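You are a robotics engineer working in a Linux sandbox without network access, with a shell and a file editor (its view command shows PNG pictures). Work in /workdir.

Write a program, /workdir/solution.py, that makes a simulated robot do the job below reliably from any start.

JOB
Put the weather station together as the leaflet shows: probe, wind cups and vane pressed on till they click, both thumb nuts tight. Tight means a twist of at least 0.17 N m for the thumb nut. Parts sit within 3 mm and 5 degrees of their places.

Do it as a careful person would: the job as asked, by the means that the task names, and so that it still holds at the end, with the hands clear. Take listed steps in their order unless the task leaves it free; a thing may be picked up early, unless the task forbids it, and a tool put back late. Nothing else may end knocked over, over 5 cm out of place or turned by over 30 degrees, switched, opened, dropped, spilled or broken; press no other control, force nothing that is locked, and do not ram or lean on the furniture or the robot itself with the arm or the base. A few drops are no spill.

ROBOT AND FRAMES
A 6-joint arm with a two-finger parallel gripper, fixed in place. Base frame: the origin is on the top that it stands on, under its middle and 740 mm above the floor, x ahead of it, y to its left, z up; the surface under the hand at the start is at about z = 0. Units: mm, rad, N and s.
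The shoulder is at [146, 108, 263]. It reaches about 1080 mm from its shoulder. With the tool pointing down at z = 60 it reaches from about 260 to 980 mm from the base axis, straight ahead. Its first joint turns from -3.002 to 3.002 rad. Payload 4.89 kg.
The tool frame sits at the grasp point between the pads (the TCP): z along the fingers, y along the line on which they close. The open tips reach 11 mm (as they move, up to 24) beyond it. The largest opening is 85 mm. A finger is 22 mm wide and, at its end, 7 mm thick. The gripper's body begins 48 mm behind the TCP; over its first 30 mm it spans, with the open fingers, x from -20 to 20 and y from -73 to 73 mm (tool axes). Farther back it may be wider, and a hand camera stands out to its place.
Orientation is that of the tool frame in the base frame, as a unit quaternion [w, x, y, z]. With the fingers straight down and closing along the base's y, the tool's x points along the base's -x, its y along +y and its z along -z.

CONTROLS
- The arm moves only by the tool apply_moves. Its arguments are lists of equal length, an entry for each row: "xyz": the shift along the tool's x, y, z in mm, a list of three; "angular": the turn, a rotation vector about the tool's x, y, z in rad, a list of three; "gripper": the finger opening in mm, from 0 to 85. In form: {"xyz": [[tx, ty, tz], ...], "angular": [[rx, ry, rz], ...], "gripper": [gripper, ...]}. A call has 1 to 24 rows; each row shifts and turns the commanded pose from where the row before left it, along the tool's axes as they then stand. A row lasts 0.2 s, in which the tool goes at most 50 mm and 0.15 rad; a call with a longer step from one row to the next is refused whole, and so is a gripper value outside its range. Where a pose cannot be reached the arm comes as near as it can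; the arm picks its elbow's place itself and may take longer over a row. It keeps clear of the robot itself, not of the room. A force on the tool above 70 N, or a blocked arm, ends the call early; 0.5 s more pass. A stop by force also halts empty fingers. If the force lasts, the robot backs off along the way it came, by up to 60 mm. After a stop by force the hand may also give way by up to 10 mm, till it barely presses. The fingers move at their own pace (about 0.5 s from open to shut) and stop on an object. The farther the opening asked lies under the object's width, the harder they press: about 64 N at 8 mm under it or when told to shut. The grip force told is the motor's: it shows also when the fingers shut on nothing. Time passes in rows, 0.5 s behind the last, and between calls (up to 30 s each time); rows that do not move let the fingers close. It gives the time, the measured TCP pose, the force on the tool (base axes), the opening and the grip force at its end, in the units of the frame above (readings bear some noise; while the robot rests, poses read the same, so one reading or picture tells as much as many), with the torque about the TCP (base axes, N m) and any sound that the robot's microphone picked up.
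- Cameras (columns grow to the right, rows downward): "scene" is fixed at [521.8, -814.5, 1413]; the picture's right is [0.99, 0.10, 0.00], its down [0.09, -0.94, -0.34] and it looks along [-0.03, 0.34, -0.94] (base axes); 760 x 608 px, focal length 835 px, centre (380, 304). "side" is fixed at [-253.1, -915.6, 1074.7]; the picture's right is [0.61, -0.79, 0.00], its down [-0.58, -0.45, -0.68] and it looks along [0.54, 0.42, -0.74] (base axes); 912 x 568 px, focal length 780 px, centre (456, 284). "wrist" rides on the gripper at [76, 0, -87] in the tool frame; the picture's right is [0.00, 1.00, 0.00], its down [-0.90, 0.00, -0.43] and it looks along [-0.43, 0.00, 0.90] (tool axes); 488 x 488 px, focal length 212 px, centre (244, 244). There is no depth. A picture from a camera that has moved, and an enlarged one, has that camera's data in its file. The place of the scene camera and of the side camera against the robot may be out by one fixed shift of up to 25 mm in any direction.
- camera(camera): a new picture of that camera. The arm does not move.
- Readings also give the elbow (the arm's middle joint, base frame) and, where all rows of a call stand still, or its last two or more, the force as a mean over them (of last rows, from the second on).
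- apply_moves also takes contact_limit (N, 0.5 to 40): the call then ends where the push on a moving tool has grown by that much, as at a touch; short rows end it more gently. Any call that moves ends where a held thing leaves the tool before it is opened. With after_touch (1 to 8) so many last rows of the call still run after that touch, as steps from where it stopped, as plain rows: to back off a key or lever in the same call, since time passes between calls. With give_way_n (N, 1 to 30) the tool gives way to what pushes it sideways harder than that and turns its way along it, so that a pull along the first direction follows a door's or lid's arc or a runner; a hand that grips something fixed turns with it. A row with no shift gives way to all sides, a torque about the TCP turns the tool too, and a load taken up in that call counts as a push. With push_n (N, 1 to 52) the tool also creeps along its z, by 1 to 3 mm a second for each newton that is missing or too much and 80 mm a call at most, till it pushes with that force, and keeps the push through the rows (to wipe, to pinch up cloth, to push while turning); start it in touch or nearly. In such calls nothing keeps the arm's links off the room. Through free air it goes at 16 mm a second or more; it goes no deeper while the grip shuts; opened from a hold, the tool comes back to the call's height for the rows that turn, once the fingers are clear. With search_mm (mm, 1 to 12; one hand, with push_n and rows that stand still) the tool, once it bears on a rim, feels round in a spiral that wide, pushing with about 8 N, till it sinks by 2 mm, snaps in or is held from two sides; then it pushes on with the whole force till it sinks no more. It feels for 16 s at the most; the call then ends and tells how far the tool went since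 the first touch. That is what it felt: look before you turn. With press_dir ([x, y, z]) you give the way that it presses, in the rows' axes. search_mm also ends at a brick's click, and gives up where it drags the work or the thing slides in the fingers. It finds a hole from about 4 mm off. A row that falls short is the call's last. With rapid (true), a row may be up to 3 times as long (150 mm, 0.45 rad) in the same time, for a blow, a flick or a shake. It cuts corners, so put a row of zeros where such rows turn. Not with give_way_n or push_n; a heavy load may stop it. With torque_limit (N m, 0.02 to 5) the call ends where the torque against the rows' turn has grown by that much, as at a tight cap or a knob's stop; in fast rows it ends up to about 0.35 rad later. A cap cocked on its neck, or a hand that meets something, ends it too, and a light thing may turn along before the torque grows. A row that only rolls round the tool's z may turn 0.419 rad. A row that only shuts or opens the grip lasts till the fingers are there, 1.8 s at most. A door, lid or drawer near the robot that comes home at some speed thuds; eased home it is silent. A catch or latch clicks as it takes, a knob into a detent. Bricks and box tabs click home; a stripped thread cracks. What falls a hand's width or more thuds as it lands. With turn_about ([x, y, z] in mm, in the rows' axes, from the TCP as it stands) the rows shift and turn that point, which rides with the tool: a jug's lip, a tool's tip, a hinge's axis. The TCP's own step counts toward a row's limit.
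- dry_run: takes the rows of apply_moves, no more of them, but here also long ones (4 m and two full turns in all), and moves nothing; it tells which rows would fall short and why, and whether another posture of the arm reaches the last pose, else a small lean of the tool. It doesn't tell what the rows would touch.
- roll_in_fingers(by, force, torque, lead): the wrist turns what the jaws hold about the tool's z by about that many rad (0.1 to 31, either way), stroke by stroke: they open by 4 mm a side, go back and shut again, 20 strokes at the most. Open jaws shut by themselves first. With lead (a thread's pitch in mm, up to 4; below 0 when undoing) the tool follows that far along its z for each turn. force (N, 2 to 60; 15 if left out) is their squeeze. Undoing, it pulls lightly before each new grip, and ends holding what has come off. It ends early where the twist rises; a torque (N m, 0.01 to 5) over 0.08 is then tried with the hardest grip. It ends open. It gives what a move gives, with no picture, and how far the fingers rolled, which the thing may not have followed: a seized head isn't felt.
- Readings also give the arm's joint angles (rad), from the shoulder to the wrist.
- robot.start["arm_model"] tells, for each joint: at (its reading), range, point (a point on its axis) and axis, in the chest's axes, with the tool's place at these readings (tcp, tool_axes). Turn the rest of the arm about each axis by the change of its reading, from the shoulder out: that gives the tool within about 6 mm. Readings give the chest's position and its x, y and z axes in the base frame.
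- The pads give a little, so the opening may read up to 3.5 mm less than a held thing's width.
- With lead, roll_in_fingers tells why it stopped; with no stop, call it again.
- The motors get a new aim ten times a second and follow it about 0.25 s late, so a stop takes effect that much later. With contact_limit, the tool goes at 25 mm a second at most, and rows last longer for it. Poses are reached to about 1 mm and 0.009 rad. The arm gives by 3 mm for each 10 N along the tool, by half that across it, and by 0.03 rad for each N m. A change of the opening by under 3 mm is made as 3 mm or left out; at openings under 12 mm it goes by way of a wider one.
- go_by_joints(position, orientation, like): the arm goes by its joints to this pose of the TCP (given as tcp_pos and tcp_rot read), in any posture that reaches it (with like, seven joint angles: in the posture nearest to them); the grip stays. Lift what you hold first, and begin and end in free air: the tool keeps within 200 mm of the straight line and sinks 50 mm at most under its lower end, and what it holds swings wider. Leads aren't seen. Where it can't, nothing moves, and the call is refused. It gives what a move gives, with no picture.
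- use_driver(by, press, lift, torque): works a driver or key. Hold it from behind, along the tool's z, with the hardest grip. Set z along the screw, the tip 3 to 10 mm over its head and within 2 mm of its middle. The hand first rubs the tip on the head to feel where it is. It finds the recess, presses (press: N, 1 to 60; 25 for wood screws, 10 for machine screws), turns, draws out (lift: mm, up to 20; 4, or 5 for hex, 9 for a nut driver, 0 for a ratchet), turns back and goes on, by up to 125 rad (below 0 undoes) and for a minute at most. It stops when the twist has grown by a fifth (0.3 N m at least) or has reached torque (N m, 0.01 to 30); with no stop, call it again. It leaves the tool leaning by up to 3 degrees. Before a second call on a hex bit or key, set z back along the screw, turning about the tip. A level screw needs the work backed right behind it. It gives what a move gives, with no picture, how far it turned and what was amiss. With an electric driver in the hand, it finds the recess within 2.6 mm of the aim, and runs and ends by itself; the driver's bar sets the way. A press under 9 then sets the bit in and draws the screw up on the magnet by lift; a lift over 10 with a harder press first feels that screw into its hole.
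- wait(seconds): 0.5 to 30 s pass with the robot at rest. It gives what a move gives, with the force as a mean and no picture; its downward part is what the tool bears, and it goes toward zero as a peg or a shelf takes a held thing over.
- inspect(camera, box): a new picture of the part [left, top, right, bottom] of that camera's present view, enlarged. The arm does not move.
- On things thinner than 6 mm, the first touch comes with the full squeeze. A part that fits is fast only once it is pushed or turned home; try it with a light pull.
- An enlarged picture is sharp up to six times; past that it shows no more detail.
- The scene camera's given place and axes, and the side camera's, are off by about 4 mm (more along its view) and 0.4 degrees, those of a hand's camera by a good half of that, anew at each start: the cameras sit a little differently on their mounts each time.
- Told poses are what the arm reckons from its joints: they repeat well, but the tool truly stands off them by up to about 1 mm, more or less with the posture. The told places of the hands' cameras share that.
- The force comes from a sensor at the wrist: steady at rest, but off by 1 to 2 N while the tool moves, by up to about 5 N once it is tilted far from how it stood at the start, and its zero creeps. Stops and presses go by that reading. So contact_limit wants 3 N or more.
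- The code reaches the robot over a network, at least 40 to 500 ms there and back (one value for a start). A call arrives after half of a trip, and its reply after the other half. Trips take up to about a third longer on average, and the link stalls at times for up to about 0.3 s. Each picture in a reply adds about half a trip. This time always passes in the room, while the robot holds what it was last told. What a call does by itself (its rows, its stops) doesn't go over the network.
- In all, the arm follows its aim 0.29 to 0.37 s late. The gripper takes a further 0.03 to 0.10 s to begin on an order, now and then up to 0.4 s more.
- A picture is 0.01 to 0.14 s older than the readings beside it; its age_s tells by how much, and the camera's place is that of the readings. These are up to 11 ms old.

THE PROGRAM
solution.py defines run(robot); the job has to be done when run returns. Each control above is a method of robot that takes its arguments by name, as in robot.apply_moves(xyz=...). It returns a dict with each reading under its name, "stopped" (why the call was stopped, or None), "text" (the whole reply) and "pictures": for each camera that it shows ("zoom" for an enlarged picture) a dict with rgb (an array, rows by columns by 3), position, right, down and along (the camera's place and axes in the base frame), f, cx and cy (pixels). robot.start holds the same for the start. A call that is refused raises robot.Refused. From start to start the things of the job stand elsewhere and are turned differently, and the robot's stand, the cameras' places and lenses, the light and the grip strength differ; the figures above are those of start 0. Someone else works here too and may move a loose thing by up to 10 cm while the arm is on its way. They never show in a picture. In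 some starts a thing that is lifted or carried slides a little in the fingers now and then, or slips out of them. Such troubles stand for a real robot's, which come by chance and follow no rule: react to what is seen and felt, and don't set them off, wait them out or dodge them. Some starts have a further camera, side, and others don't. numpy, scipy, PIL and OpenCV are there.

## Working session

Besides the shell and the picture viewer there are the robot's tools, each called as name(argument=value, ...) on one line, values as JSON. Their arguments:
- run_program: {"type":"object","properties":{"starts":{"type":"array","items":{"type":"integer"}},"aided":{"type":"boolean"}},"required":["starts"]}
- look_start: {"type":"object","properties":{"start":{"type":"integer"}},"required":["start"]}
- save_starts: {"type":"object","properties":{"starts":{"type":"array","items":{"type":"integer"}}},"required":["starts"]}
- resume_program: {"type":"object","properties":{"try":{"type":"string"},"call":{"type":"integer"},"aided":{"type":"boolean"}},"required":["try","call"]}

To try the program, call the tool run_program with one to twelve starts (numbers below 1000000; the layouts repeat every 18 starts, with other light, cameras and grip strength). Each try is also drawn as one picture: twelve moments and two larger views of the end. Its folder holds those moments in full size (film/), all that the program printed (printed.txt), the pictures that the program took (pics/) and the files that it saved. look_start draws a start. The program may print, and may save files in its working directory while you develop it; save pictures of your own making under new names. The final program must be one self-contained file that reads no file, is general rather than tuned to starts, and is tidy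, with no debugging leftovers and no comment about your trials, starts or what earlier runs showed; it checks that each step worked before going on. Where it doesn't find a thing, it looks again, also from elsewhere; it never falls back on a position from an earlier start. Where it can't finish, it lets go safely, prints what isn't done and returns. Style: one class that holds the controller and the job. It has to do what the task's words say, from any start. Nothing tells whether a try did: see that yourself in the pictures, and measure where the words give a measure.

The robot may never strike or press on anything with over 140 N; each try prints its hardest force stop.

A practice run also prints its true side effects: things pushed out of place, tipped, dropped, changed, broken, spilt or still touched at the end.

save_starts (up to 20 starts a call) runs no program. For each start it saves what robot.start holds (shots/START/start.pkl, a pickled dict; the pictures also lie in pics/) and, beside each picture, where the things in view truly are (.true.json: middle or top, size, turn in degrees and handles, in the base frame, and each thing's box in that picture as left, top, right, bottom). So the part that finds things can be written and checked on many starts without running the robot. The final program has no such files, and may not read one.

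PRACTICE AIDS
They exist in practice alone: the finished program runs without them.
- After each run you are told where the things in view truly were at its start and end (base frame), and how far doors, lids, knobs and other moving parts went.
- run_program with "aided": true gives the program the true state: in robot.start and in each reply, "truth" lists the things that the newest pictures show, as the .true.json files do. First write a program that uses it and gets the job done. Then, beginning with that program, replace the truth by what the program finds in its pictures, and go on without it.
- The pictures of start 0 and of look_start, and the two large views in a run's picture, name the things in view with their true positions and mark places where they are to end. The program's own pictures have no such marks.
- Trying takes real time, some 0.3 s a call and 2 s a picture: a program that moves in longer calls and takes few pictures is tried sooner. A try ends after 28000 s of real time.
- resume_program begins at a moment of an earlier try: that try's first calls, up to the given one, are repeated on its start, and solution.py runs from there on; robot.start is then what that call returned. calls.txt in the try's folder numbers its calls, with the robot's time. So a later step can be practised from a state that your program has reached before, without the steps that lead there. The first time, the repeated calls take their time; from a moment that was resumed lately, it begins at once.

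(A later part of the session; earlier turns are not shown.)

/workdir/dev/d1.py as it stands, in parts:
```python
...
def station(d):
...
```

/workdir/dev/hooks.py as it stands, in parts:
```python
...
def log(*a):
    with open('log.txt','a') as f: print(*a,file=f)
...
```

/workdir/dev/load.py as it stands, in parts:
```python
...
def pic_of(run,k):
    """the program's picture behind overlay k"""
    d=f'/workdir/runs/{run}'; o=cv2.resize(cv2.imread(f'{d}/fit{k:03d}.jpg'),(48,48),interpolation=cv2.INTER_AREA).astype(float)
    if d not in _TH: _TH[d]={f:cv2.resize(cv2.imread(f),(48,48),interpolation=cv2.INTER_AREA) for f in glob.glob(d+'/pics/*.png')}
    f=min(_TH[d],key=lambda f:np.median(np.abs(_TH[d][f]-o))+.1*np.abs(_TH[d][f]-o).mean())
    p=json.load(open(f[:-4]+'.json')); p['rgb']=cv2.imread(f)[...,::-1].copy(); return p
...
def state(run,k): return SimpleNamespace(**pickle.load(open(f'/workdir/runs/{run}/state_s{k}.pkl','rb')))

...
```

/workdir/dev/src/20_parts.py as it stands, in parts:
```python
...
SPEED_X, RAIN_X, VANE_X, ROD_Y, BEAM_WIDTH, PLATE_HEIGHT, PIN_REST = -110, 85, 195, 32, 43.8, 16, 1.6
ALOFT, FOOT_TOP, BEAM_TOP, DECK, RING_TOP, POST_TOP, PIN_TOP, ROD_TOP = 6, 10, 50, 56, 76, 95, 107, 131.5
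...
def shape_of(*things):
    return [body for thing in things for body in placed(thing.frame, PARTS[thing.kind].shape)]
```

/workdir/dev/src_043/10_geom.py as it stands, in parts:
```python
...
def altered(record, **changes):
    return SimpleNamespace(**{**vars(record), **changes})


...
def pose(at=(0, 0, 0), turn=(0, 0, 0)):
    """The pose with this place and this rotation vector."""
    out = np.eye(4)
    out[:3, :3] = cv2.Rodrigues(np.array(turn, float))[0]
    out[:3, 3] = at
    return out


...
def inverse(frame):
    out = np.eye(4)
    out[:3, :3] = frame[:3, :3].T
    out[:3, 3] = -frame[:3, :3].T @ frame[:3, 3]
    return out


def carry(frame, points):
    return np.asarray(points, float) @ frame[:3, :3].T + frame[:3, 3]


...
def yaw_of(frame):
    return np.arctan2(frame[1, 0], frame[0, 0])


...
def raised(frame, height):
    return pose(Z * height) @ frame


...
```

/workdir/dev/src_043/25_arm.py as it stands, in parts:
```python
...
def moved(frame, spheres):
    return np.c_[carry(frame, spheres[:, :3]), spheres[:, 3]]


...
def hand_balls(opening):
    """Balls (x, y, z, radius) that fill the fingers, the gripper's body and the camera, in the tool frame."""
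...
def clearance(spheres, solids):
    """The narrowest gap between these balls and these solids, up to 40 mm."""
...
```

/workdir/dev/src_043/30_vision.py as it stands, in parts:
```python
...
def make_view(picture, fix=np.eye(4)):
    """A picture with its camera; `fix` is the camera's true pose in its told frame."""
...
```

View /workdir/dev/view/a.png

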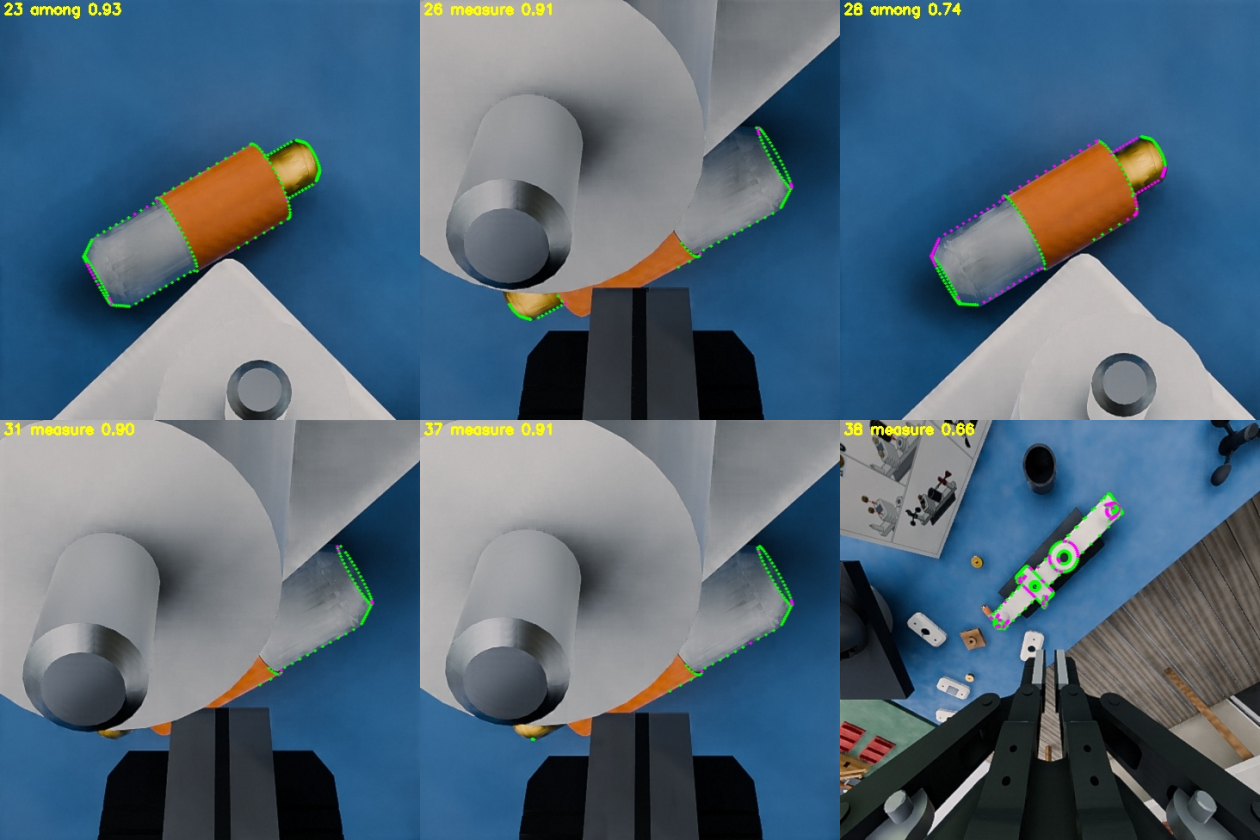

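```bash
cd /workdir; cat dev/src/25_arm.py; cat dev/load.py; cat runs/053_start207/pics/168_zoom.json; echo; grep -n "station \[" runs/053_start207/log.txt | cut -c1-200
```

```text
# ---------------------------------------------------------------- the robot

SHOULDER = np.array([60., 0, 263])
JOINT_LOW = np.array([-2.967, -1.658, .035, -1.152, -2.967, -3.054])
JOINT_HIGH = np.array([2.967, 1.955, 2.81, 4.765, 2.967, 3.054])
DOWN = spin(Y, PI)
CAMERA = pose((76, 0, -87)) @ spin(Y, -.445) @ spin(Z, PI / 2)
STAND = [solid((0, 108), 8, half=(139, 170), at=(19, -45, 0)), solid((100, 330), (80, 62), at=X * 60),
         solid((100, 1000), 50, at=(-90, -172, 0))]


def links(joints):
    """The frames of the arm's links, the tool's last."""
    upper = pose(SHOULDER, Z * joints[0]) @ spin(Y, joints[1])
    fore = upper @ pose(Z * 425, Y * joints[2])
    wrist = fore @ pose((0, 134, 392), -Y * joints[3])
    hand = wrist @ pose(X * 100, -X * (joints[4] - PI / 2))
    return upper, fore, wrist, hand, hand @ pose(Z * -242, Y * PI) @ spin(Z, joints[5])


def joints_for(tool):
    """The joint angles that give this pose in the working posture, or None."""
    centre = tool[:3, 3] - 242 * tool[:3, 2] - SHOULDER
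    if norm(centre[:2]) < 180:
        return None
    swing = np.arctan2(centre[1], centre[0]) - np.arcsin(134 / norm(centre[:2]))
    back = spin(Z, -swing)
    along, centre = carry(back, tool[:3, 2]), carry(back, centre)
    pitch = np.arctan2(-along[0], -along[2])
    ahead, up = centre[0] - 100 * np.cos(pitch), centre[2] + 100 * np.sin(pitch)
    bend = (ahead ** 2 + up ** 2 - 425 ** 2 - 392 ** 2) / (2 * 425 * 392)
    if abs(bend) > np.cos(.16):
        return None
    elbow = np.arccos(bend)
    lift = np.arctan2(ahead, up) - np.arctan2(392 * np.sin(elbow), 425 + 392 * bend)
    joints = np.array([swing, lift, elbow, lift + elbow - pitch, PI / 2 - np.arcsin(along[1]), 0])
    joints[5] = yaw_of(inverse(links(joints)[-1]) @ tool)
    return joints if (joints > JOINT_LOW + .05).all() and (joints < JOINT_HIGH - .05).all() else None


def tip_reach(opening):
    """How far the finger tips stand beyond the TCP."""
    return 24.1 - 13 * (abs(opening - 10) / 75) ** 2.3


def balls(start, end, radius, count):
    return np.c_[np.linspace(start, end, count), np.linspace(*np.broadcast_to(radius, 2), count)]


def moved(frame, spheres):
    return np.c_[carry(frame, spheres[:, :3]), spheres[:, 3]]


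def linkage(opening):
    """The half gap and the tips' height, and where a finger's knuckle and crank joints stand, in the tool frame."""
    gap, tip = opening / 2, tip_reach(opening)
    return gap, tip, np.array([0, gap + 25.7, tip - 51]), np.array([0, 56 + gap / 7, -64 - gap / 1.85])


def hand_shape(opening):
    """The fingers and the palm as solids in the tool frame: what hides things from the hand camera."""
    gap, tip, knuckle, crank = linkage(opening)
    half = [solid((tip - 38, tip), 0, half=(11, 3.8), at=Y * (gap + 3.8)),
            solid((tip - 40, tip - 9), 0, half=(7.5, 3), at=Y * (gap + 10)),
            bar((0, gap + 8, tip - 38), (0, 15, -85), 0, half=(19.5, 8)),
            bar((0, gap + 10, tip - 34), knuckle, 0, half=(14, 8)), bar(knuckle - (0, 3, -7), crank, 0, half=(14, 8))]
    return half + placed(spin(Z, PI), half) + [solid((-100, -62), 0, half=(30, 40))]


@lru_cache
def hand_balls(opening):
    """Balls (x, y, z, radius) that fill the fingers, the gripper's body and the camera, in the tool frame."""
    gap, tip, knuckle, crank = linkage(opening)
    half = [balls((x, gap + 3.5, tip - 3), (x, gap + 5, tip - 36), (3.6, 5), 8) for x in (-8, 0, 8)]
    half += [balls((x, gap + 9, tip - 13), (x, gap + 10, tip - 34), 4.5, 5) for x in (-3, 3)]
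    half += [balls((x, gap + 10, tip - 41), knuckle + X * x, 8.5, 4) for x in (-6, 6)]
    half += [balls((x, gap + 7.7, tip - 44.5), (x, 13.2, -77.5), 8, 6) for x in (-13, 0, 13)]
    half += [balls(knuckle, crank, 10.5, 5), balls(crank, (0, 25, -72), (11, 24), 3), balls((0, 10, -70), (0, 10, -70), 24, 1)]
    if opening < 20:
        half += [balls((x, 0, tip - 12), (x, 0, -60), 8, 9) for x in (-6, 6)]
    half = np.vstack(half)
    return np.vstack([half, half * (1, -1, 1, 1), balls(Z * -105, Z * -150, 45, 3),
                      balls((-40, 0, -104), (-40, 0, -84), 23, 2), balls((50, 0, -112), (50, 0, -112), 26, 1),
                      balls((82, -12, -99), (82, 12, -99), 27, 3)])


def arm_balls(joints):
    """Balls that fill the arm's links beyond the shoulder, in the base frame."""
    return np.vstack([moved(link, spheres) for link, spheres in zip(links(joints), (UPPER_ARM, FOREARM, WRIST, FLANGE))])


SHOULDER_HOUSING = balls(Y * 100, Y * 158, 60, 2)
UPPER_ARM = np.vstack([balls((0, 138, 70), (0, 138, 400), 56, 12), balls((0, 147, 425), (0, 27, 425), 61, 4)])
FOREARM = balls((0, 7, 30), (0, 7, 392), 61, 13)
WRIST = np.vstack([balls(Y * -147, Y * -7, (61, 54), 6), balls(X * -20, X * 110, 54, 5)])
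FLANGE = balls(Z * 25, Z * -70, (54, 47), 4)


def shoulder_gap(swings, solids):
    """The narrowest gap that the shoulder's housing leaves to these solids at these angles of the first joint."""
    return clearance(np.vstack([moved(pose(SHOULDER, Z * swing), SHOULDER_HOUSING) for swing in swings]), solids)


def clearance(spheres, solids):
    """The narrowest gap between these balls and these solids, up to 40 mm."""
    bounds = np.array([[*body.middle, body.size] for body in solids]).reshape(-1, 4)
    gaps, least = cdist(bounds[:, :3], spheres[:, :3]) - bounds[:, 3:] - spheres[:, 3], 40.
    for k in np.argsort(gaps.min(1)):
        near = spheres[gaps[k] < least]
        if not len(near):
            break
        least = min(least, (-depth_in(solids[k], near[:, :3]) - near[:, 3]).min())
    return least
import sys,pickle,json,glob,time,os
os.environ['OPENBLAS_NUM_THREADS']='1'
for _f in sorted(glob.glob('/workdir/dev/src/*.py')): exec(compile(open(_f).read(),_f,'exec'))
sys.path.insert(0,'/workdir/dev'); from mont import mont
NAMES={'base':'station'}
def truth(s):
    T={}
    for k in range(s%18,54,18):
      for f in glob.glob(f'/workdir/shots/{k}/pics/*.true.json'):
        for t in json.load(open(f))['things']:
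            n=t['name'].split()[-1]; t['kind']=NAMES.get(n,n)
            if not any(o['kind']==t['kind'] and norm(np.array(o['centre'])-t['centre'])<5 for o in T.values()): T[(n,tuple(t['centre']))]=t
    return list(T.values())
def start(s): return pickle.load(open(f'/workdir/shots/{s}/start.pkl','rb'))
def draw(view,things):
    im=view.rgb.copy()
    for t in things:
        for b in PARTS[t.kind].shape:
            cv2.polylines(im,[cv2.convexHull((project(view,carry(t.frame,corners(b)))*8).astype(np.int32))],True,(255,255,0),1,cv2.LINE_AA,3)
        cv2.putText(im,f"{t.kind[:3]}{getattr(t,'score',0)*100:.0f}",tuple((project(view,middle_of(t))+(8,-8)).astype(int)),0,.45,(255,0,255),1)
    return im
def overlay(view,solids,frame,reach=.5):
    im=view.rgb.copy(); s=visible_edges(view,solids,frame); m=match_edges(view,solids,frame,reach)
    for p,q,w,sc in zip(s.pixels,m.pixels,m.weight,m.scale):
        ok=w>.1 and norm(p-q)/sc<max(.3,1/sc)
        cv2.circle(im,tuple((p*8).astype(int)),10,(0,255,0) if ok else (255,0,255),-1,cv2.LINE_AA,3)
    return im

def pic_of(run,k):
    """the program's picture behind overlay k"""
    d=f'/workdir/runs/{run}'; o=cv2.resize(cv2.imread(f'{d}/fit{k:03d}.jpg'),(48,48),interpolation=cv2.INTER_AREA).astype(float)
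    if d not in _TH: _TH[d]={f:cv2.resize(cv2.imread(f),(48,48),interpolation=cv2.INTER_AREA) for f in glob.glob(d+'/pics/*.png')}
    f=min(_TH[d],key=lambda f:np.median(np.abs(_TH[d][f]-o))+.1*np.abs(_TH[d][f]-o).mean())
    p=json.load(open(f[:-4]+'.json')); p['rgb']=cv2.imread(f)[...,::-1].copy(); return p
_TH={}
def state(run,k): return SimpleNamespace(**pickle.load(open(f'/workdir/runs/{run}/state_s{k}.pkl','rb')))

LOOSE=[k for k in PARTS if k not in('station','leaflet')]

16:  station [480.4  48.5   0.5] 43.98 [('funnel', [524.0, 278.0], 0.82), ('holder', [317.0, -82.0], 0.79), ('vane', [756.0, 411.0], 0.78), ('nut', [282.0, -220.0], 0.78), ('nut', [367.0, 122.0], 0.75cat: runs/053_start207/pics/168_zoom.json: No such file or directory
```

```bash
cd /workdir; grep -c "passed its limit" runs/0[3-5]*/log.txt | grep -v ":0"; grep -h -B3 "passed its limit" runs/0[3-5]*/log.txt | grep -v "^  fit" | cut -c1-200 | grep -v "^--" | awk 'length>0' | tail -70 | cut -c1-170
```

```text
runs/031_start110/log.txt:4
runs/043_start160/log.txt:1
runs/047_start163/log.txt:50
runs/053_start207/log.txt:2
  among 0.09 lean 180.0
  among 0.17 lean 165.7
  #314 t746.0 apply_moves {} z[528.9, -689.6, 102.9] F[2.9, 9.8, 18.9] T[-0.01, 0.42, -0.29] w82.8 stop=stopped in row 8: the force on the tool passed its limit at 77 N (
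!find RuntimeError('stopped in row 8: the force on the tool passed its limit at 77 N (the readings are from after the stop); the commanded pose is now the measured one') 
  among 0.09 lean 180.0
  among 0.09 lean 180.0
  #328 t782.8 apply_moves {} z[525.6, -695.8, 106.5] F[5.1, 7.7, 16.1] T[-0.06, 0.47, -0.21] w82.5 stop=stopped in row 7: the force on the tool passed its limit at 70 N (
!find RuntimeError('stopped in row 7: the force on the tool passed its limit at 70 N (the readings are from after the stop); the commanded pose is now the measured one') 
  among 0.09 lean 180.0
  among 0.16 lean 165.7
  #342 t821.0 apply_moves {} z[527.7, -693.5, 107.3] F[7.0, 4.1, 13.7] T[-0.11, 0.39, -0.08] w82.8 stop=stopped in row 7: the force on the tool passed its limit at 74 N (
!find RuntimeError('stopped in row 7: the force on the tool passed its limit at 74 N (the readings are from after the stop); the commanded pose is now the measured one') 
  among 0.09 lean 180.0
  among 0.04 lean 180.0
  #356 t857.0 apply_moves {} z[528.9, -687.2, 99.8] F[0.3, 3.0, 6.0] T[-0.15, 0.11, -0.12] w82.8 stop=stopped in row 8: the force on the tool passed its limit at 74 N (th
!find RuntimeError('stopped in row 8: the force on the tool passed its limit at 74 N (the readings are from after the stop); the commanded pose is now the measured one') 
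  among 0.09 lean 180.0
  among 0.16 lean 165.7
  #370 t894.6 apply_moves {} z[526.0, -697.2, 108.0] F[4.8, 4.6, 12.9] T[-0.03, 0.32, -0.11] w82.8 stop=stopped in row 7: the force on the tool passed its limit at 70 N (
!find RuntimeError('stopped in row 7: the force on the tool passed its limit at 70 N (the readings are from after the stop); the commanded pose is now the measured one') 
  among 0.09 lean 180.0
  among 0.04 lean 180.0
  #384 t931.3 apply_moves {} z[530.3, -689.4, 99.2] F[3.0, 9.4, 13.3] T[-0.2, 0.5, -0.27] w81.2 stop=stopped in row 7: the force on the tool passed its limit at 74 N (the
!find RuntimeError('stopped in row 7: the force on the tool passed its limit at 74 N (the readings are from after the stop); the commanded pose is now the measured one') 
  among 0.09 lean 180.0
  among 0.04 lean 0.0
  #398 t969.1 apply_moves {} z[526.1, -693.3, 105.2] F[5.6, 8.1, 17.5] T[-0.06, 0.49, -0.24] w82.5 stop=stopped in row 8: the force on the tool passed its limit at 72 N (
!find RuntimeError('stopped in row 8: the force on the tool passed its limit at 72 N (the readings are from after the stop); the commanded pose is now the measured one') 
  among 0.1 lean 180.0
  among 0.09 lean 180.0
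  #412 t1007.5 apply_moves {} z[528.8, -681.6, 96.9] F[4.5, 8.0, 17.5] T[0.04, 0.4, -0.24] w82.8 stop=stopped in row 8: the force on the tool passed its limit at 76 N (th
!find RuntimeError('stopped in row 8: the force on the tool passed its limit at 76 N (the readings are from after the stop); the commanded pose is now the measured one') 
  among 0.09 lean 180.0
  among 0.09 lean 180.0
  #426 t1045.0 apply_moves {} z[522.8, -696.3, 106.2] F[4.5, 8.2, 16.0] T[-0.04, 0.48, -0.23] w82.0 stop=stopped in row 7: the force on the tool passed its limit at 71 N 
!find RuntimeError('stopped in row 7: the force on the tool passed its limit at 71 N (the readings are from after the stop); the commanded pose is now the measured one') 
  among 0.09 lean 180.0
  among 0.09 lean 180.0
  #440 t1082.5 apply_moves {} z[530.6, -682.0, 96.8] F[4.8, 10.3, 18.8] T[-0.14, 0.53, -0.29] w82.8 stop=stopped in row 8: the force on the tool passed its limit at 78 N 
!find RuntimeError('stopped in row 8: the force on the tool passed its limit at 78 N (the readings are from after the stop); the commanded pose is now the measured one') 
  among 0.09 lean 180.0
  among 0.09 lean 180.0
  #454 t1120.5 apply_moves {} z[527.9, -688.9, 103.5] F[5.0, 7.2, 13.9] T[-0.15, 0.6, -0.2] w82.0 stop=stopped in row 8: the force on the tool passed its limit at 76 N (t
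!find RuntimeError('stopped in row 8: the force on the tool passed its limit at 76 N (the readings are from after the stop); the commanded pose is now the measured one') 
  among 0.09 lean 180.0
  among 0.09 lean 180.0
  #468 t1156.2 apply_moves {} z[530.1, -689.0, 103.3] F[5.9, 8.7, 20.0] T[0.02, 0.53, -0.23] w82.0 stop=stopped in row 8: the force on the tool passed its limit at 74 N (
!find RuntimeError('stopped in row 8: the force on the tool passed its limit at 74 N (the readings are from after the stop); the commanded pose is now the measured one') 
  among 0.1 lean 180.0
  among 0.04 lean 0.0
  #482 t1191.8 apply_moves {} z[515.7, -700.9, 109.8] F[4.0, 6.8, 13.7] T[-0.06, 0.4, -0.2] w82.8 stop=stopped in row 6: the force on the tool passed its limit at 70 N (t
!find RuntimeError('stopped in row 6: the force on the tool passed its limit at 70 N (the readings are from after the stop); the commanded pose is now the measured one') 
  among 0.09 lean 180.0
  among 0.09 lean 180.0
  #496 t1229.3 apply_moves {} z[526.8, -695.6, 107.7] F[5.6, 5.4, 13.0] T[-0.04, 0.38, -0.14] w82.8 stop=stopped in row 7: the force on the tool passed its limit at 75 N 
!find RuntimeError('stopped in row 7: the force on the tool passed its limit at 75 N (the readings are from after the stop); the commanded pose is now the measured one') 
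  among 0.09 lean 180.0
  among 0.1 lean 180.0
  #510 t1266.7 apply_moves {} z[524.6, -694.3, 106.6] F[7.5, 3.4, 13.4] T[-0.1, 0.39, -0.06] w82.5 stop=stopped in row 7: the force on the tool passed its limit at 71 N (
!find RuntimeError('stopped in row 7: the force on the tool passed its limit at 71 N (the readings are from after the stop); the commanded pose is now the measured one') 
  among 0.1 lean 180.0
  among 0.04 lean 0.0
  #524 t1304.7 apply_moves {} z[529.0, -685.3, 97.7] F[4.0, 9.0, 18.4] T[-0.08, 0.53, -0.3] w82.0 stop=stopped in row 8: the force on the tool passed its limit at 76 N (t
!find RuntimeError('stopped in row 8: the force on the tool passed its limit at 76 N (the readings are from after the stop); the commanded pose is now the measured one') 
>make_way probe probe #164
>drag probe #164
  #169 t422.7 apply_moves {'contact_limit': 3} z[373.4, -7.5, 37.9] F[1.1, -1.2, 1.2] T[0.09, 0.06, 0.0] w0.0 stop=stopped in row 1: the force on the tool passed its limi
>drag probe #181
  #185 t463.9 apply_moves {'contact_limit': 3} z[373.1, -7.3, 38.2] F[-0.7, -0.3, 1.1] T[0.05, -0.09, 0.0] w0.0 stop=stopped in row 1: TOUCH {'stops so far': '1, the hard
  #186 t465.3 apply_moves {'push_n': 5, 'press_dir': [0.003999660028897545, -3.599694025975628e-05, 0.9999920006799422]} z[377.4, -19.7, 37.6] F[0.5, -0.2, 1.4] T[0.01, 0
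```

```bash
cd /workdir; grep -h -B4 -A2 "passed its limit" runs/043_start160/log.txt runs/031_start110/log.txt | cut -c1-220 | head -40; ls runs/053_start207/pics | sed -n '85,125p' | tr '\n' ' '
cat > /tmp/t1.py <<'E'
exec(open('/workdir/dev/load.py').read())
np.set_printoptions(suppress=True,precision=1)
S=state('053_start207',1)
print(S.station.frame[:3,3],np.degrees(yaw_of(S.station.frame)),S.station_shift)
for k in (26,31,37):
    p=pic_of('053_start207',k); v=make_view(p)
    tool=v.told@inverse(S.mount)
    st=altered(S.station)
    print(k,'tool',tool[:3,3],'x',tool[:3,0].round(2),'z',tool[:3,2].round(2),'cam',v.told[:3,3])
    for sh in (0*X,-S.station_shift):
      st.frame=pose(sh)@S.station.frame
      t=raised(tool,38-tool[2,3])
      print('  pin in tool',carry(inverse(t)@st.frame,(SPEED_X,0,PIN_TOP)),'beam corner',carry(inverse(t)@st.frame,[(42.5-174.4-3,22,50),(42.5-174.4-3,-22,50)]).tolist(),'gap',clearance(moved(t,hand_balls(0)),shape_of(st)))
E
python3 /tmp/t1.py
```

```text
  fit17 refit 0.92 [ 0.83 -0.75  0.36] [ 0.006  0.003 -0.012] 
  fit18 refit 0.40 [ 0. -0.  0.] [ 0. -0. -0.] 
  #74 t152.4 apply_moves {'contact_limit': 7} z[479.5, 129.1, 97.9] F[1.8, -1.0, 3.3] T[0.29, 0.02, -0.19] w14.3 stop=stopped in row 1: TOUCH {}
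  height [ 0.1 -0.2  6.4]
  #89 t168.8 apply_moves {} z[480.1, 130.8, 81.5] F[-1.3, 2.0, 2.7] T[0.33, 0.07, -0.26] w14.3 stop=stopped in row 2: the force on the tool passed its limit at 70 N (the readings are from after the stop) {'stops so far':
>check_part probe #91
  fit19 among 0.82 [0. 0. 0.] [] 
--
>press_home probe #74
>feel_top probe  #74
  #78 t145.6 apply_moves {'contact_limit': 3} z[631.6, 151.1, 131.4] F[0.6, -0.3, 1.3] T[0.05, 0.02, 0.01] w0.0 stop=stopped in row 1: TOUCH {}
>press  #78
  #84 t152.6 apply_moves {} z[632.4, 150.9, 127.3] F[-0.2, 0.5, 0.9] T[-0.01, 0.07, 0.0] w0.0 stop=stopped in row 2: the force on the tool passed its limit at 70 N (the readings are from after the stop) {'heard': 'snap',
!press RuntimeError('stopped in row 2: the force on the tool passed its limit at 70 N (the readings are from after the stop); the commanded pose is now the measured one') tcp [632. 151. 127.] F [-0.2  0.5  0.9]
!feel_top RuntimeError('stopped in row 2: the force on the tool passed its limit at 70 N (the readings are from after the stop); the commanded pose is now the measured one') tcp [632. 151. 127.] F [-0.2  0.5  0.9]
!press_home RuntimeError('stopped in row 2: the force on the tool passed its limit at 70 N (the readings are from after the stop); the commanded pose is now the measured one') tcp [632. 151. 127.] F [-0.2  0.5  0.9]
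>recover probe #84
  fit20 measure 0.62 [-0.13  0.25  0.  ] [ 0.     0.    -0.001] 
116_wrist.json 116_wrist.png 117_zoom.json 117_zoom.png 130_zoom.json 130_zoom.png 132_zoom.json 132_zoom.png 134_zoom.json 134_zoom.png 136_zoom.json 136_zoom.png 139_zoom.json 139_zoom.png 141_zoom.json 141_zoom.png 143_zoom.json 143_zoom.png 145_zoom.json 145_zoom.png 147_zoom.json 147_zoom.png 151_wrist.json 151_wrist.png 152_zoom.json 152_zoom.png 155_zoom.json 155_zoom.png 165_zoom.json 165_zoom.png 175_wrist.json 175_wrist.png 178_wrist.json 178_wrist.png 179_zoom.json 179_zoom.png 181_zoom.json 181_zoom.png 186_zoom.json 186_zoom.png 194_wrist.json [504.3  74.5   0.2] 43.68723051366743 [30.2 29.2 -0. ]
26 tool [373.7  -6.2  63.5] x [ 1. -0.  0.] z [ 0. -0. -1.] cam [448.   -8.3 151.2]
  pin in tool [ 51.6  -5.7 -68.7] beam corner [[17.942824366729184, -3.72058718258009, -12.004243355463181], [48.96310450750184, 27.48314680838388, -11.74117490592819]] gap 3.1074363040323743
  pin in tool [ 22.   24.1 -69. ] beam corner [[-11.688577250818042, 26.04381196662613, -12.25037638119209], [19.331702889954613, 57.2475459575901, -11.9873079316571]] gap -5.502123477336244
31 tool [374.4  -6.3  63.4] x [ 1. -0.  0.] z [ 0. -0. -1.] cam [449.4  -8.2 150.5]
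  pin in tool [ 50.3  -5.6 -69.1] beam corner [[17.10691935134578, -3.7910813926831537, -12.142359702663022], [48.079258208490714, 27.461245455634426, -12.063035783710433]] gap 2.499815595742728
  pin in tool [ 20.7  24.1 -69.1] beam corner [[-12.572194065387507, 25.926758476486782, -12.127516958552164], [18.400144791757427, 57.17908532480436, -12.048193039599575]] gap -6.482243641644258
37 tool [374.1  -6.3  64.2] x [ 1. -0. -0.] z [-0. -0. -1.] cam [449.2  -8.3 151.2]
  pin in tool [ 50.6  -5.7 -69.2] beam corner [[17.406644034012956, -3.800123235435251, -12.163253845910361], [48.39796877963322, 27.43347504964521, -12.151910225604475]] gap 2.6451677247406593
  pin in tool [ 20.9  24.1 -69.1] beam corner [[-12.254431908244797, 25.93570559611664, -12.130732341294575], [18.736892837375464, 57.1693038811971, -12.119388720988688]] gap -6.188188154879363
```

```bash
cd /workdir; grep -n "STATE" runs/053_start199/log.txt; awk '/STATE s2/,0' runs/053_start199/log.txt | cut -c1-200 | head -75; cat dev/t_gap.py; cat dev/drop.py
```

```text
13:STATE s0 call 25
68:STATE s1 call 120
88:STATE s2 call 147
STATE s2 call 147
>fit louver plate 2 #147
>find plate #147
  fit37 measure 0.99 [-0.09 -0.12  0.  ] [-0.    -0.    -0.002] 
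  at [ 793. -265.    8.] r 779.0
>pick plate  #151
  fit38 measure 0.98 [-0.44  0.07 -0.  ] [0.    0.    0.001] 
  fit39 refit 0.97 [ 0.06 -1.11  0.43] [-0.003  0.001 -0.002] 
  width 54.0 lean 0.0
>set_on louver plate 2  #163
>check_station louver plate 2  #163
DROP plate u 0.77 at [-61.  81. 180.]
!check_station RuntimeError('DROPPED') tcp [ 572. -318.  193.] F [0.3 0.6 0.1]
!set_on RuntimeError('DROPPED') tcp [ 572. -318.  193.] F [0.3 0.6 0.1]
>recover louver plate 2 #166
  fit40 measure 0.63 [ 1.22 -0.13  0.  ] [ 0.     0.    -0.001] 
>find plate #172
  fit42 among 0.00 [0. 0. 0.] [] 
  among 0.12 lean 180.0
  fit44 among 0.00 [0. 0. 0.] [] 
  among 0.2 lean 151.4
  fit46 among 0.02 [0. 0. 0.] [] 
  among 0.21 lean 180.0
  fit48 among 0.02 [0. 0. 0.] [] 
  among 0.05 lean 180.0
  fit50 among 0.02 [0. 0. 0.] [] 
  among 0.28 lean 165.7
  fit52 among 0.04 [0. 0. 0.] [] 
  among 0.08 lean 180.0
  fit54 among 0.93 [0. 0. 0.] [] 
  among 0.92 lean 170.2
  fit56 among 0.93 [0. 0. 0.] [] 
  among 0.93 lean 170.2
  at [ 628. -297.   15.] r 641.0
>make_way louver plate 2 plate #191
>drag plate #191
>uncover plate #192
!uncover RuntimeError('the fingers cannot get at the plate') tcp [ 614. -290.  137.] F [ 0.6 -0.7 -0.7]
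>recover louver plate 2 #192
  fit57 measure 0.69 [0.7  0.14 0.  ] [ 0.    -0.     0.002] 
>find plate #198
  fit59 among 0.89 [0. 0. 0.] [] 
  among 0.89 lean 170.1
  fit61 among 0.90 [0. 0. 0.] [] 
  among 0.9 lean 170.1
  at [ 628. -297.   15.] r 641.0
>make_way louver plate 2 plate #204
>drag plate #204
>uncover plate #205
!uncover RuntimeError('the fingers cannot get at the plate') tcp [ 619. -265.  134.] F [ 0.7 -0.1 -1.4]
>recover louver plate 2 #205
  fit62 measure 0.60 [ 0.79 -0.1   0.  ] [-0.    -0.     0.003] 
>find plate #211
  fit64 among 0.96 [0. 0. 0.] [] 
  among 0.97 lean 169.8
  fit66 among 0.97 [0. 0. 0.] [] 
  among 0.96 lean 169.8
  at [ 628. -297.   15.] r 641.0
>make_way louver plate 2 plate #217
>drag plate #217
>uncover plate #218
!uncover RuntimeError('the fingers cannot get at the plate') tcp [ 720. -296.  101.] F [-0.6  0.6  0.5]
>recover louver plate 2 #218
  fit67 measure 0.65 [ 0.06 -0.1  -0.  ] [-0. -0.  0.] 
>find plate #224
  fit69 among 0.95 [0. 0. 0.] [] 
  among 0.95 lean 170.1
  fit71 among 0.95 [0. 0. 0.] [] 
  among 0.95 lean 170.1
  at [ 628. -297.   15.] r 641.0
>make_way louver plate 2 plate #230
>drag plate #230
>uncover plate #231
!uncover RuntimeError('the fingers cannot get at the plate') tcp [ 617. -243.  127.] F [-0.9  0.9  0.7]
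!fit RuntimeError('the louver plate 2 could not be fitted') tcp [ 617. -243.  127.] F [-0.9  0.9  0.7]
exec(open('/workdir/dev/load.py').read())
run='049_start181'; S=state(run,4); A=Assembler.__new__(Assembler); vars(A).update(vars(S)); ims=[]; A.fallen='lid'
def P(n):
    p=json.load(open(f'runs/{run}/pics/{n}.json')); p['rgb']=cv2.imread(f'runs/{run}/pics/{n}.png')[...,::-1].copy(); return make_view(p,S.fixes['wrist'])
T=pose((408,-303,0),Z*np.radians(92))@overturned(17.1); C=np.array([463,-307,0.])
names=sorted([f.split('/')[-1][:-4] for f in glob.glob(f'runs/{run}/pics/*wrist.png')],key=lambda n:int(n.split('_')[0]))
for n in [n for n in names if 262<int(n.split('_')[0])<310]+['473_wrist','484_wrist','489_wrist']:
    v=P(n); A.things=[]
    F=[t for t in A.update_things(v,C,190) if t.kind=='lid']
    top=overhead(v,colour_maps(v),C,190+125,2.5)
    reg,low=template(top,'lid',T); out={}
    for k,r in reg.items():
        w=lambda nm: cv2.warpAffine(top.maps[nm],np.c_[np.eye(2),-low].astype(float),r.shape[::-1])
        out[k]=(int(r.sum()),round(float((w(k)*r).sum()/r.sum()),2),round(float((w('shown')*r).sum()/r.sum()),2),round(float((w('white')*r).sum()/r.sum()),2))
    print(n,[(middle_of(t).round().tolist(),round(float(t.score),2)) for t in F],'seeds',[s[:2].round().tolist() for s in seeds(top,'lid',9,.2)][:3],'true',round(float(slide_template(top,'lid',T,6)[0]),2),out)


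# dev: lets the held thing fall at a random moment of its first carry
DROPS=lambda A,rng: rng.random()<.55
_send=Assembler.send; _travel=Assembler.travel; _D={}
def travel(self,goal):
    if self.held and self.done not in _D and apart(self.tool,goal)>100:
        rng=np.random.default_rng(int(abs(self.station.frame[0,3])*1000)+self.done); _D[self.done]=DROPS(self,rng)
        if _D[self.done]: self._drop=rng.random()
    return _travel(self,goal)
def send(self,*poses,**o):
    u=getattr(self,'_drop',None)
    if u is None or len(poses)<4: return _send(self,*poses,**o)
    self._drop=None
    d=np.cumsum([apart(a,b) for a,b in zip((self.tool,)+poses,poses)]); k=int(np.searchsorted(d,u*d[-1]))
    _send(self,*poses[:k+1]); was=self.opening
    log('DROP',self.held.kind,'u',round(u,2),'at',carry(inverse(self.station.frame),middle_of(self.held_thing())).round())
    self.set_fingers(min(85,PARTS[self.held.kind].width+14)); self.set_fingers(was)
    raise RuntimeError('DROPPED')
Assembler.travel=travel; Assembler.send=send
```

View /workdir/runs/053_start199/film.png

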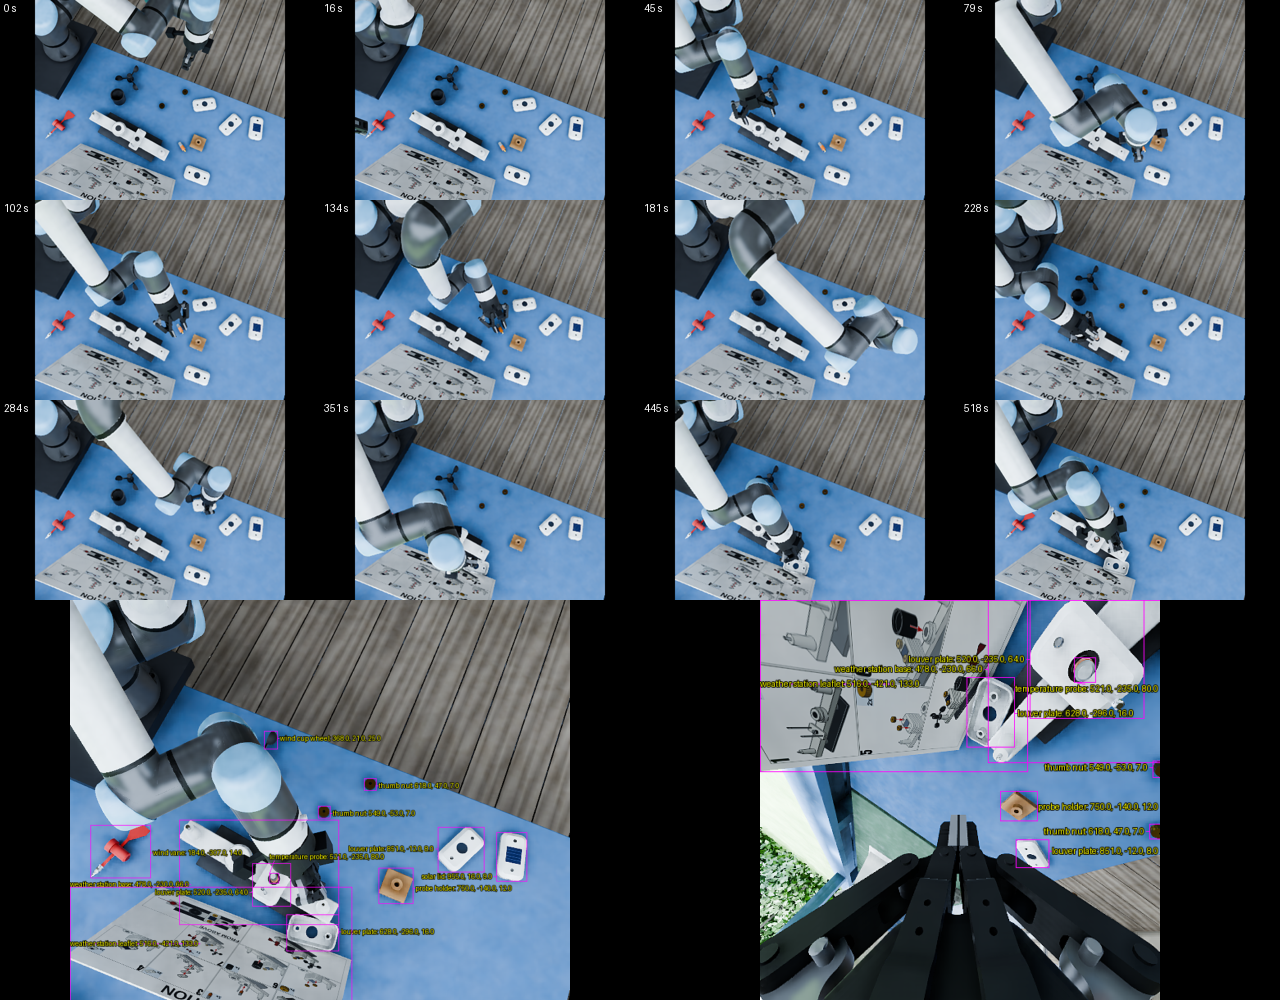

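```bash
cd /workdir; python3 - <<'E'
import glob,re
n=0;tot=0;st=0
for f in sorted(glob.glob('runs/0[2-5]*/log.txt')):
    L=open(f).read().split('\n'); tot+=1; out=[]
    at=None;cur=None
    for i,l in enumerate(L):
        if l.startswith('>fit'): cur=l[5:].split('#')[0].strip()
        if l.startswith('  at '): at=l[5:].split(']')[0]+']'
        if 'left the tool' in l and l.startswith('  #'):
            who=next((x.split()[0] for x in L[i+1:i+3] if x.startswith('!')),'')
            out.append(f"{cur}|{who}|from{at.replace(' ',',').replace(',,',',').replace('.','')}|{re.search(r' z(.*?]) ',l).group(1).replace(' ','')}")
    if out: st+=1; n+=len(out); print(f.split('/')[1],*out,sep='\n    ')
print(n,st,tot)
E
```

```text
024_start69
    solar lid|!pick|from[,213,-882,,8]|[213.8,-882.2,68.6]
025_start77
    wind vane|!put_down|from[330,-79,14]|[53.0,-788.3,56.5]
027_start92
    louver plate 2|!check_station|from[465,-98,,8]|[619.0,-3.7,142.8]
    louver plate 2|!check_station|from[585,382,,8]|[618.8,318.5,145.7]
031_start112
    louver plate 3|!check_station|from[,243,-151,,9]|[510.8,-90.2,179.0]
033_start121
    thumb nut 1|!check_station|from[742,118,,7]|[625.2,75.0,168.6]
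034_start154
    solar lid|!check_station|from[,298,-205,,9]|[596.9,37.6,201.0]
038_start145
    louver plate 3|!pick|from[851,-12,,8]|[851.0,-11.7,69.9]
038_start149
    louver plate 2|!check_station|from[,414,-646,,8]|[378.4,-455.8,198.0]
    louver plate 2|!set_on|from[,364,-533,,14]|[299.9,-440.7,158.8]
    wind vane|!put_down|from[330,-82,14]|[322.8,-83.3,166.0]
    wind vane|!pick|from[,101,-802,,14]|[127.7,-753.0,62.4]
038_start172
    thumb nut 2|!pick|from[761,410,,8]|[760.9,410.0,75.2]
041_start146
    thumb nut 2|!check_station|from[438,88,,7]|[696.2,61.1,204.5]
041_start148
    thumb nut 1|!check_station|from[661,122,,7]|[616.6,85.7,75.3]
    thumb nut 1|!check_station|from[652,33,13]|[682.3,48.7,64.9]
    thumb nut 2|!pick|from[700,77,,7]|[702.0,24.4,51.4]
042_start148
    thumb nut 2|!pick|from[700,77,,4]|[708.3,75.2,73.4]
043_start171
    solar lid|!check_station|from[,220,-268,,9]|[282.7,-256.1,70.8]
043_start175
    thumb nut 2|!pick|from[432,234,,7]|[432.3,234.0,75.0]
047_start170
    probe|!check_station|from[572,,1,,7]|[616.5,144.0,140.4]
048_start163
    louver plate 2|!check_station|from[,793,-265,,8]|[657.8,-314.9,177.9]
    louver plate 2|!check_station|from[630,-27,,8]|[503.6,-311.4,199.3]
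048_start170
    louver plate 3|!set_on|from[,243,-303,,8]|[242.6,-307.3,149.4]
    thumb nut 1|!pick|from[382,118,,7]|[381.7,118.7,73.9]
    thumb nut 2|!pick|from[685,257,57]|[686.5,257.0,129.6]
049_start186
    wind vane|!recover|from[,345,-164,,14]|[341.0,-219.0,67.1]
049_start192
    wind vane|!check_station|from[963,429,14]|[892.0,408.0,90.0]
052_start181
    solar lid|!check_station|from[955,16,,9]|[648.1,-303.6,192.6]
    thumb nut 1|!check_station|from[549,-53,,7]|[546.0,-83.1,140.7]
    thumb nut 2|!pick|from[617,47,,7]|[616.9,48.0,75.1]
    wind vane|!pick|from[,184,-307,,14]|[244.4,-314.9,62.2]
053_start201
    louver plate 2|!check_station|from[,384,-209,,8]|[501.1,74.7,198.5]
053_start207
    louver plate 2|!check_station|from[777,137,,8]|[548.5,7.0,201.5]
34 22 72
```

```bash
cd /workdir; cat dev/t_fall.py; echo -----; cat dev/t_aloft.py; echo ----; cat dev/sub.py; cat dev/sm.py; cat dev/src/10_geom.py | sed -n 1,120p
```

```text
# dry test: can a part that has fallen anywhere be brought to its seat?
exec(open('/workdir/dev/t_plan.py').read().split("if __name__")[0])
import random
class Dry2(Dry):
    def measure_held(s): pass
    def pick(s,thing,plan):
        s.opening=s.width=plan.opening
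        if not s.travel(backed(thing.frame@plan.grasp,APPROACH)):
            s.mishaps.append(thing.frame@plan.grasp); raise RuntimeError('noway')
        s.things=[o for o in s.things if o is not thing]; s.held=thing_at(thing.kind,inverse(plan.grasp)); s.opening=s.width=PARTS[thing.kind].width
    def let_go(s):
        t=Assembler.let_go(s); m=PARTS[t.kind]
        if abs(lean_of(t.frame)-LEANING)<.1:
            s.out.append('lean'); t.frame=pose(middle_of(t)*(1,1,0)+unit(t.frame[:3,2]*(1,1,0))*-30,Z*yaw_of(t.frame))
        else: t.frame=raised(t.frame,4); s.out.append('park%.0f'%np.degrees(lean_of(t.frame)))
        return t
rng=np.random.default_rng(int(sys.argv[2]))
for L in eval(sys.argv[1]):
  for k in eval(sys.argv[3]):
    A=setup(L); A.__class__=Dry2; st=STEPS[k]; m=PARTS[st.kind]; A.out=[]; t0=time.time()
    for s in STEPS[:k+1]:
        c=[t for t in A.things if t.kind==s.kind]
        if c: t=min(c,key=lambda t:remoteness(middle_of(t))); A.things=[o for o in A.things if o is not t]; A.overview.bare |= cv2.dilate(outline(A.overview, t).astype(np.uint8), np.ones((19, 19))) > 0
        if s is not st: A.fitted.append(thing_at(s.kind,s.seat))
    src=middle_of(t); dst=carry(A.station.frame,st.seat[:3,3]); rests=m.falls or m.rests
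    for _ in range(500):
        p=(src+(dst-src)*rng.random()+rng.normal(0,50,3))*(1,1,0); rest=rests[rng.integers(len(rests))]
        f=pose(p,Z*rng.random()*7)@pose(-carry(rest,m.middle)*(1,1,0))@rest
        pts=carry(f,m.points)
        if clearance(np.c_[pts,0*pts[:,0]],A.obstacles())>1 and A.bare_table(p,m.radius)>.5: break
    t=thing_at(st.kind,f); A.things.append(t); A.fallen=st.kind; ok=False
    for r in range(7):
        try:
            if not A.look_down_at(np.append(middle_of(t)[:2],8),270,[A.station]): A.out.append('NOLOOK')
            if A.plan(t,A.seats(st),st.rise): ok=True; break
            if pl:=A.plan(t,A.parking(t.kind),0): A.pick(t,pl); A.put_down(st); t=A.things[-1]
            elif A.drag(t): A.out.append('drag')
            else: A.uncover(t); A.out.append('uncover')
        except RuntimeError as e:
            A.out.append(str(e)[:25])
            if A.held: break
    print(L,st.kind,'%.0f'%np.degrees(lean_of(f)),carry(inverse(A.station.frame),p)[:2].round(),'OK' if ok else 'FAIL',*A.out,f'{time.time()-t0:.0f}s',flush=True)
-----
exec(open('/workdir/dev/t_plan.py').read().split("if __name__")[0])
for L in (1,8,0,5):
    A=setup(L); out=[]
    for k,(kind,x,y,z,yaw,rest) in [(1,('plate',149,1,50,0,0)),(2,('plate',-67,3,50,0,0)),(2,('plate',-62,-8,50,.1,1)),(4,('lid',147,10,50,.1,0)),(5,('nut',0,-2,121.1,0,0)),(6,('nut',150,0,50,0,0)),(6,('nut',-60,5,50,0,2)),(6,('nut',85,0,76,0,0)),(7,('funnel',148,0,50,0,0))]:
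        A=setup(L); st=STEPS[k]; A.fitted=[thing_at(s.kind,s.seat) for s in STEPS[:k]]; A.fallen=kind; m=PARTS[kind]
        t=thing_at(kind,A.station.frame@pose((x,y,z),Z*yaw)@(m.rests+m.falls)[rest]); A.things.append(t); t0=time.time()
        p=A.plan(t,A.seats(st),st.rise); q=p or A.plan(t,A.parking(kind),0)
        out.append(f"{kind}{x}:{'SEAT' if p else 'park' if q else 'NONE'}"+(f"{q.grasp[:3,3].round().astype(int).tolist()}" if q else '')+f'{time.time()-t0:.0f}s')
    print(L,*out,flush=True)
----
def sub(p,*pairs):
    p='/workdir/dev/src/'+p; s=open(p).read()
    for a,b in pairs:
        assert a in s,(p,a[:70])
        s=s.replace(a,b)
    open(p,'w').write(s)
def cut(p,a,b,new):
    p='/workdir/dev/src/'+p; s=open(p).read(); i=s.index(a); j=s.index(b,i) if b else len(s)
    open(p,'w').write(s[:i]+new+s[j:])
# summary of logs: python3 dev/sm.py RUN
import sys,glob,re
for d in sorted(glob.glob(f'/workdir/runs/{int(sys.argv[1]):03d}_start*')):
    if len(sys.argv)>2 and d.split('start')[-1] not in sys.argv[2:]: continue
    print('==',d.split('/')[-1]); line=''
    for l in open(d+'/log.txt'):
        w=l.split()
        if not w: continue
        if w[0]=='>fit': print(line); line=w[-2][:6]+w[-1]+':'
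        elif w[0][:3]=='fit' and len(w)>2 and w[1]=='among': line+=' f'+w[0][3:]
        elif w[0][:3]=='fit' and len(w)>2: line+=' '+{'refit':'h','measure':''}.get(w[1],w[1][:3])+w[2].lstrip('0').replace('1.00','1')
        elif w[0] in('>put_down','>uncover','>drag','>recover','>survey','>press_home','>tighten','>calibrate','>make_way'): line+=' '+w[0][1:].upper()
        elif w[0]=='>set_on': line+=' |'
        elif w[0][0]=='!' and w[0] not in('!fit',):
            m='['+re.sub(r'RuntimeError\(.','',' '.join(w[1:]))[:70]+']'
            if not line.endswith(m): line+=' '+m
        elif w[0] in('TRUTH','among','height','top','seen','station','real') or (w[0]=='leaflet' and ' '.join(w)[:30] not in globals().setdefault('S',set())):
            if w[0]=='leaflet': S.add(' '.join(w)[:30])
            line+=' '+re.sub(r'\[ ','[',' '.join(w)).split('[(')[0].replace(' fast True','').replace('height','H').replace('real ','t')
        elif w[0]=='DROP': line+='\n   *'+' '.join(w)
        elif w[0]=='width': line+=f' L{w[-1][:-2]}'
        elif 'heard' in l: line+=' '+re.search(r"'heard': '([^']*)",l).group(1).upper()
        elif w[0].startswith('Traceback') or 'Error' in w[0]: line+=' CRASH '+l.strip()[:100]
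    print(line)
"""Assembles the weather station: probe, louver plates, lid, thumb nuts, funnel, cups and vane.

Parts are found by colour and outline, measured by fitting their edges in enlarged pictures of
the hand camera, measured again in the fingers, and set in place by touch.
Lengths are in mm, angles in rad, forces in N; poses are 4 x 4 matrices.
"""
from contextlib import suppress
from functools import lru_cache
from itertools import islice, product
from types import SimpleNamespace

import cv2
import numpy as np
from scipy.spatial.distance import cdist
from scipy.spatial.transform import Rotation

PI = np.pi
X, Y, Z = np.eye(3)
COMPASS = np.array([(np.cos(angle), np.sin(angle), 0) for angle in (np.arange(16) + .5) * PI / 8])


def altered(record, **changes):
    return SimpleNamespace(**{**vars(record), **changes})


# ---------------------------------------------------------------- poses

def pose(at=(0, 0, 0), turn=(0, 0, 0)):
    """The pose with this place and this rotation vector."""
    out = np.eye(4)
    out[:3, :3] = cv2.Rodrigues(np.array(turn, float))[0]
    out[:3, 3] = at
    return out


def spin(axis, angle):
    return pose(turn=axis * angle)


def inverse(frame):
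    out = np.eye(4)
    out[:3, :3] = frame[:3, :3].T
    out[:3, 3] = -frame[:3, :3].T @ frame[:3, 3]
    return out


def carry(frame, points):
    return np.asarray(points, float) @ frame[:3, :3].T + frame[:3, 3]


def turn_of(frame):
    return Rotation.from_matrix(frame[:3, :3]).as_rotvec()


def yaw_of(frame):
    return np.arctan2(frame[1, 0], frame[0, 0])


def lean_of(frame):
    """The angle between a frame's z and the vertical."""
    return np.arccos(np.clip(frame[2, 2], -1, 1))


def askew(frame):
    """Whether a frame is tipped somewhat, from upright or from upside down."""
    return .5 < abs(frame[2, 2]) < .9999


def wrap(angle, period=2 * PI):
    return (angle + period / 2) % period - period / 2


def norm(vector):
    return np.linalg.norm(vector, axis=-1)


def unit(vector):
    return vector / np.maximum(norm(vector), 1e-9)[..., None]


def apart(a, b):
    return norm(a[:3, 3] - b[:3, 3])


def raised(frame, height):
    return pose(Z * height) @ frame


def backed(tool, distance):
    return tool @ pose(Z * -distance)


def nudged(frame, pivot, values):
    """The frame shifted by values[:3] and turned by values[3:], along and about the axes of `pivot`."""
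    return pivot @ pose(values[:3], values[3:6]) @ inverse(pivot) @ frame


def by_pose(function):
    """Wraps a function of a pose so that it is worked out only once for each pose."""
    known = {}

    def lookup(frame):
        key = (frame.round(2) + 0.).tobytes()
        if key not in known:
            known[key] = function(frame)
        return known[key]

    return lookup


def between(a, b, share):
    out = a @ pose(turn=share * turn_of(inverse(a) @ b))
    out[:3, 3] = a[:3, 3] + share * (b[:3, 3] - a[:3, 3])
    return out


# ---------------------------------------------------------------- shapes

def solid(z, r, colour=None, half=(0, 0), at=(0, 0, 0), turn=(0, 0, 0), low=None, top=None, side=None):
    """A cone, cylinder or rounded box: the rectangle `half`, widened by r, between the heights z.
```

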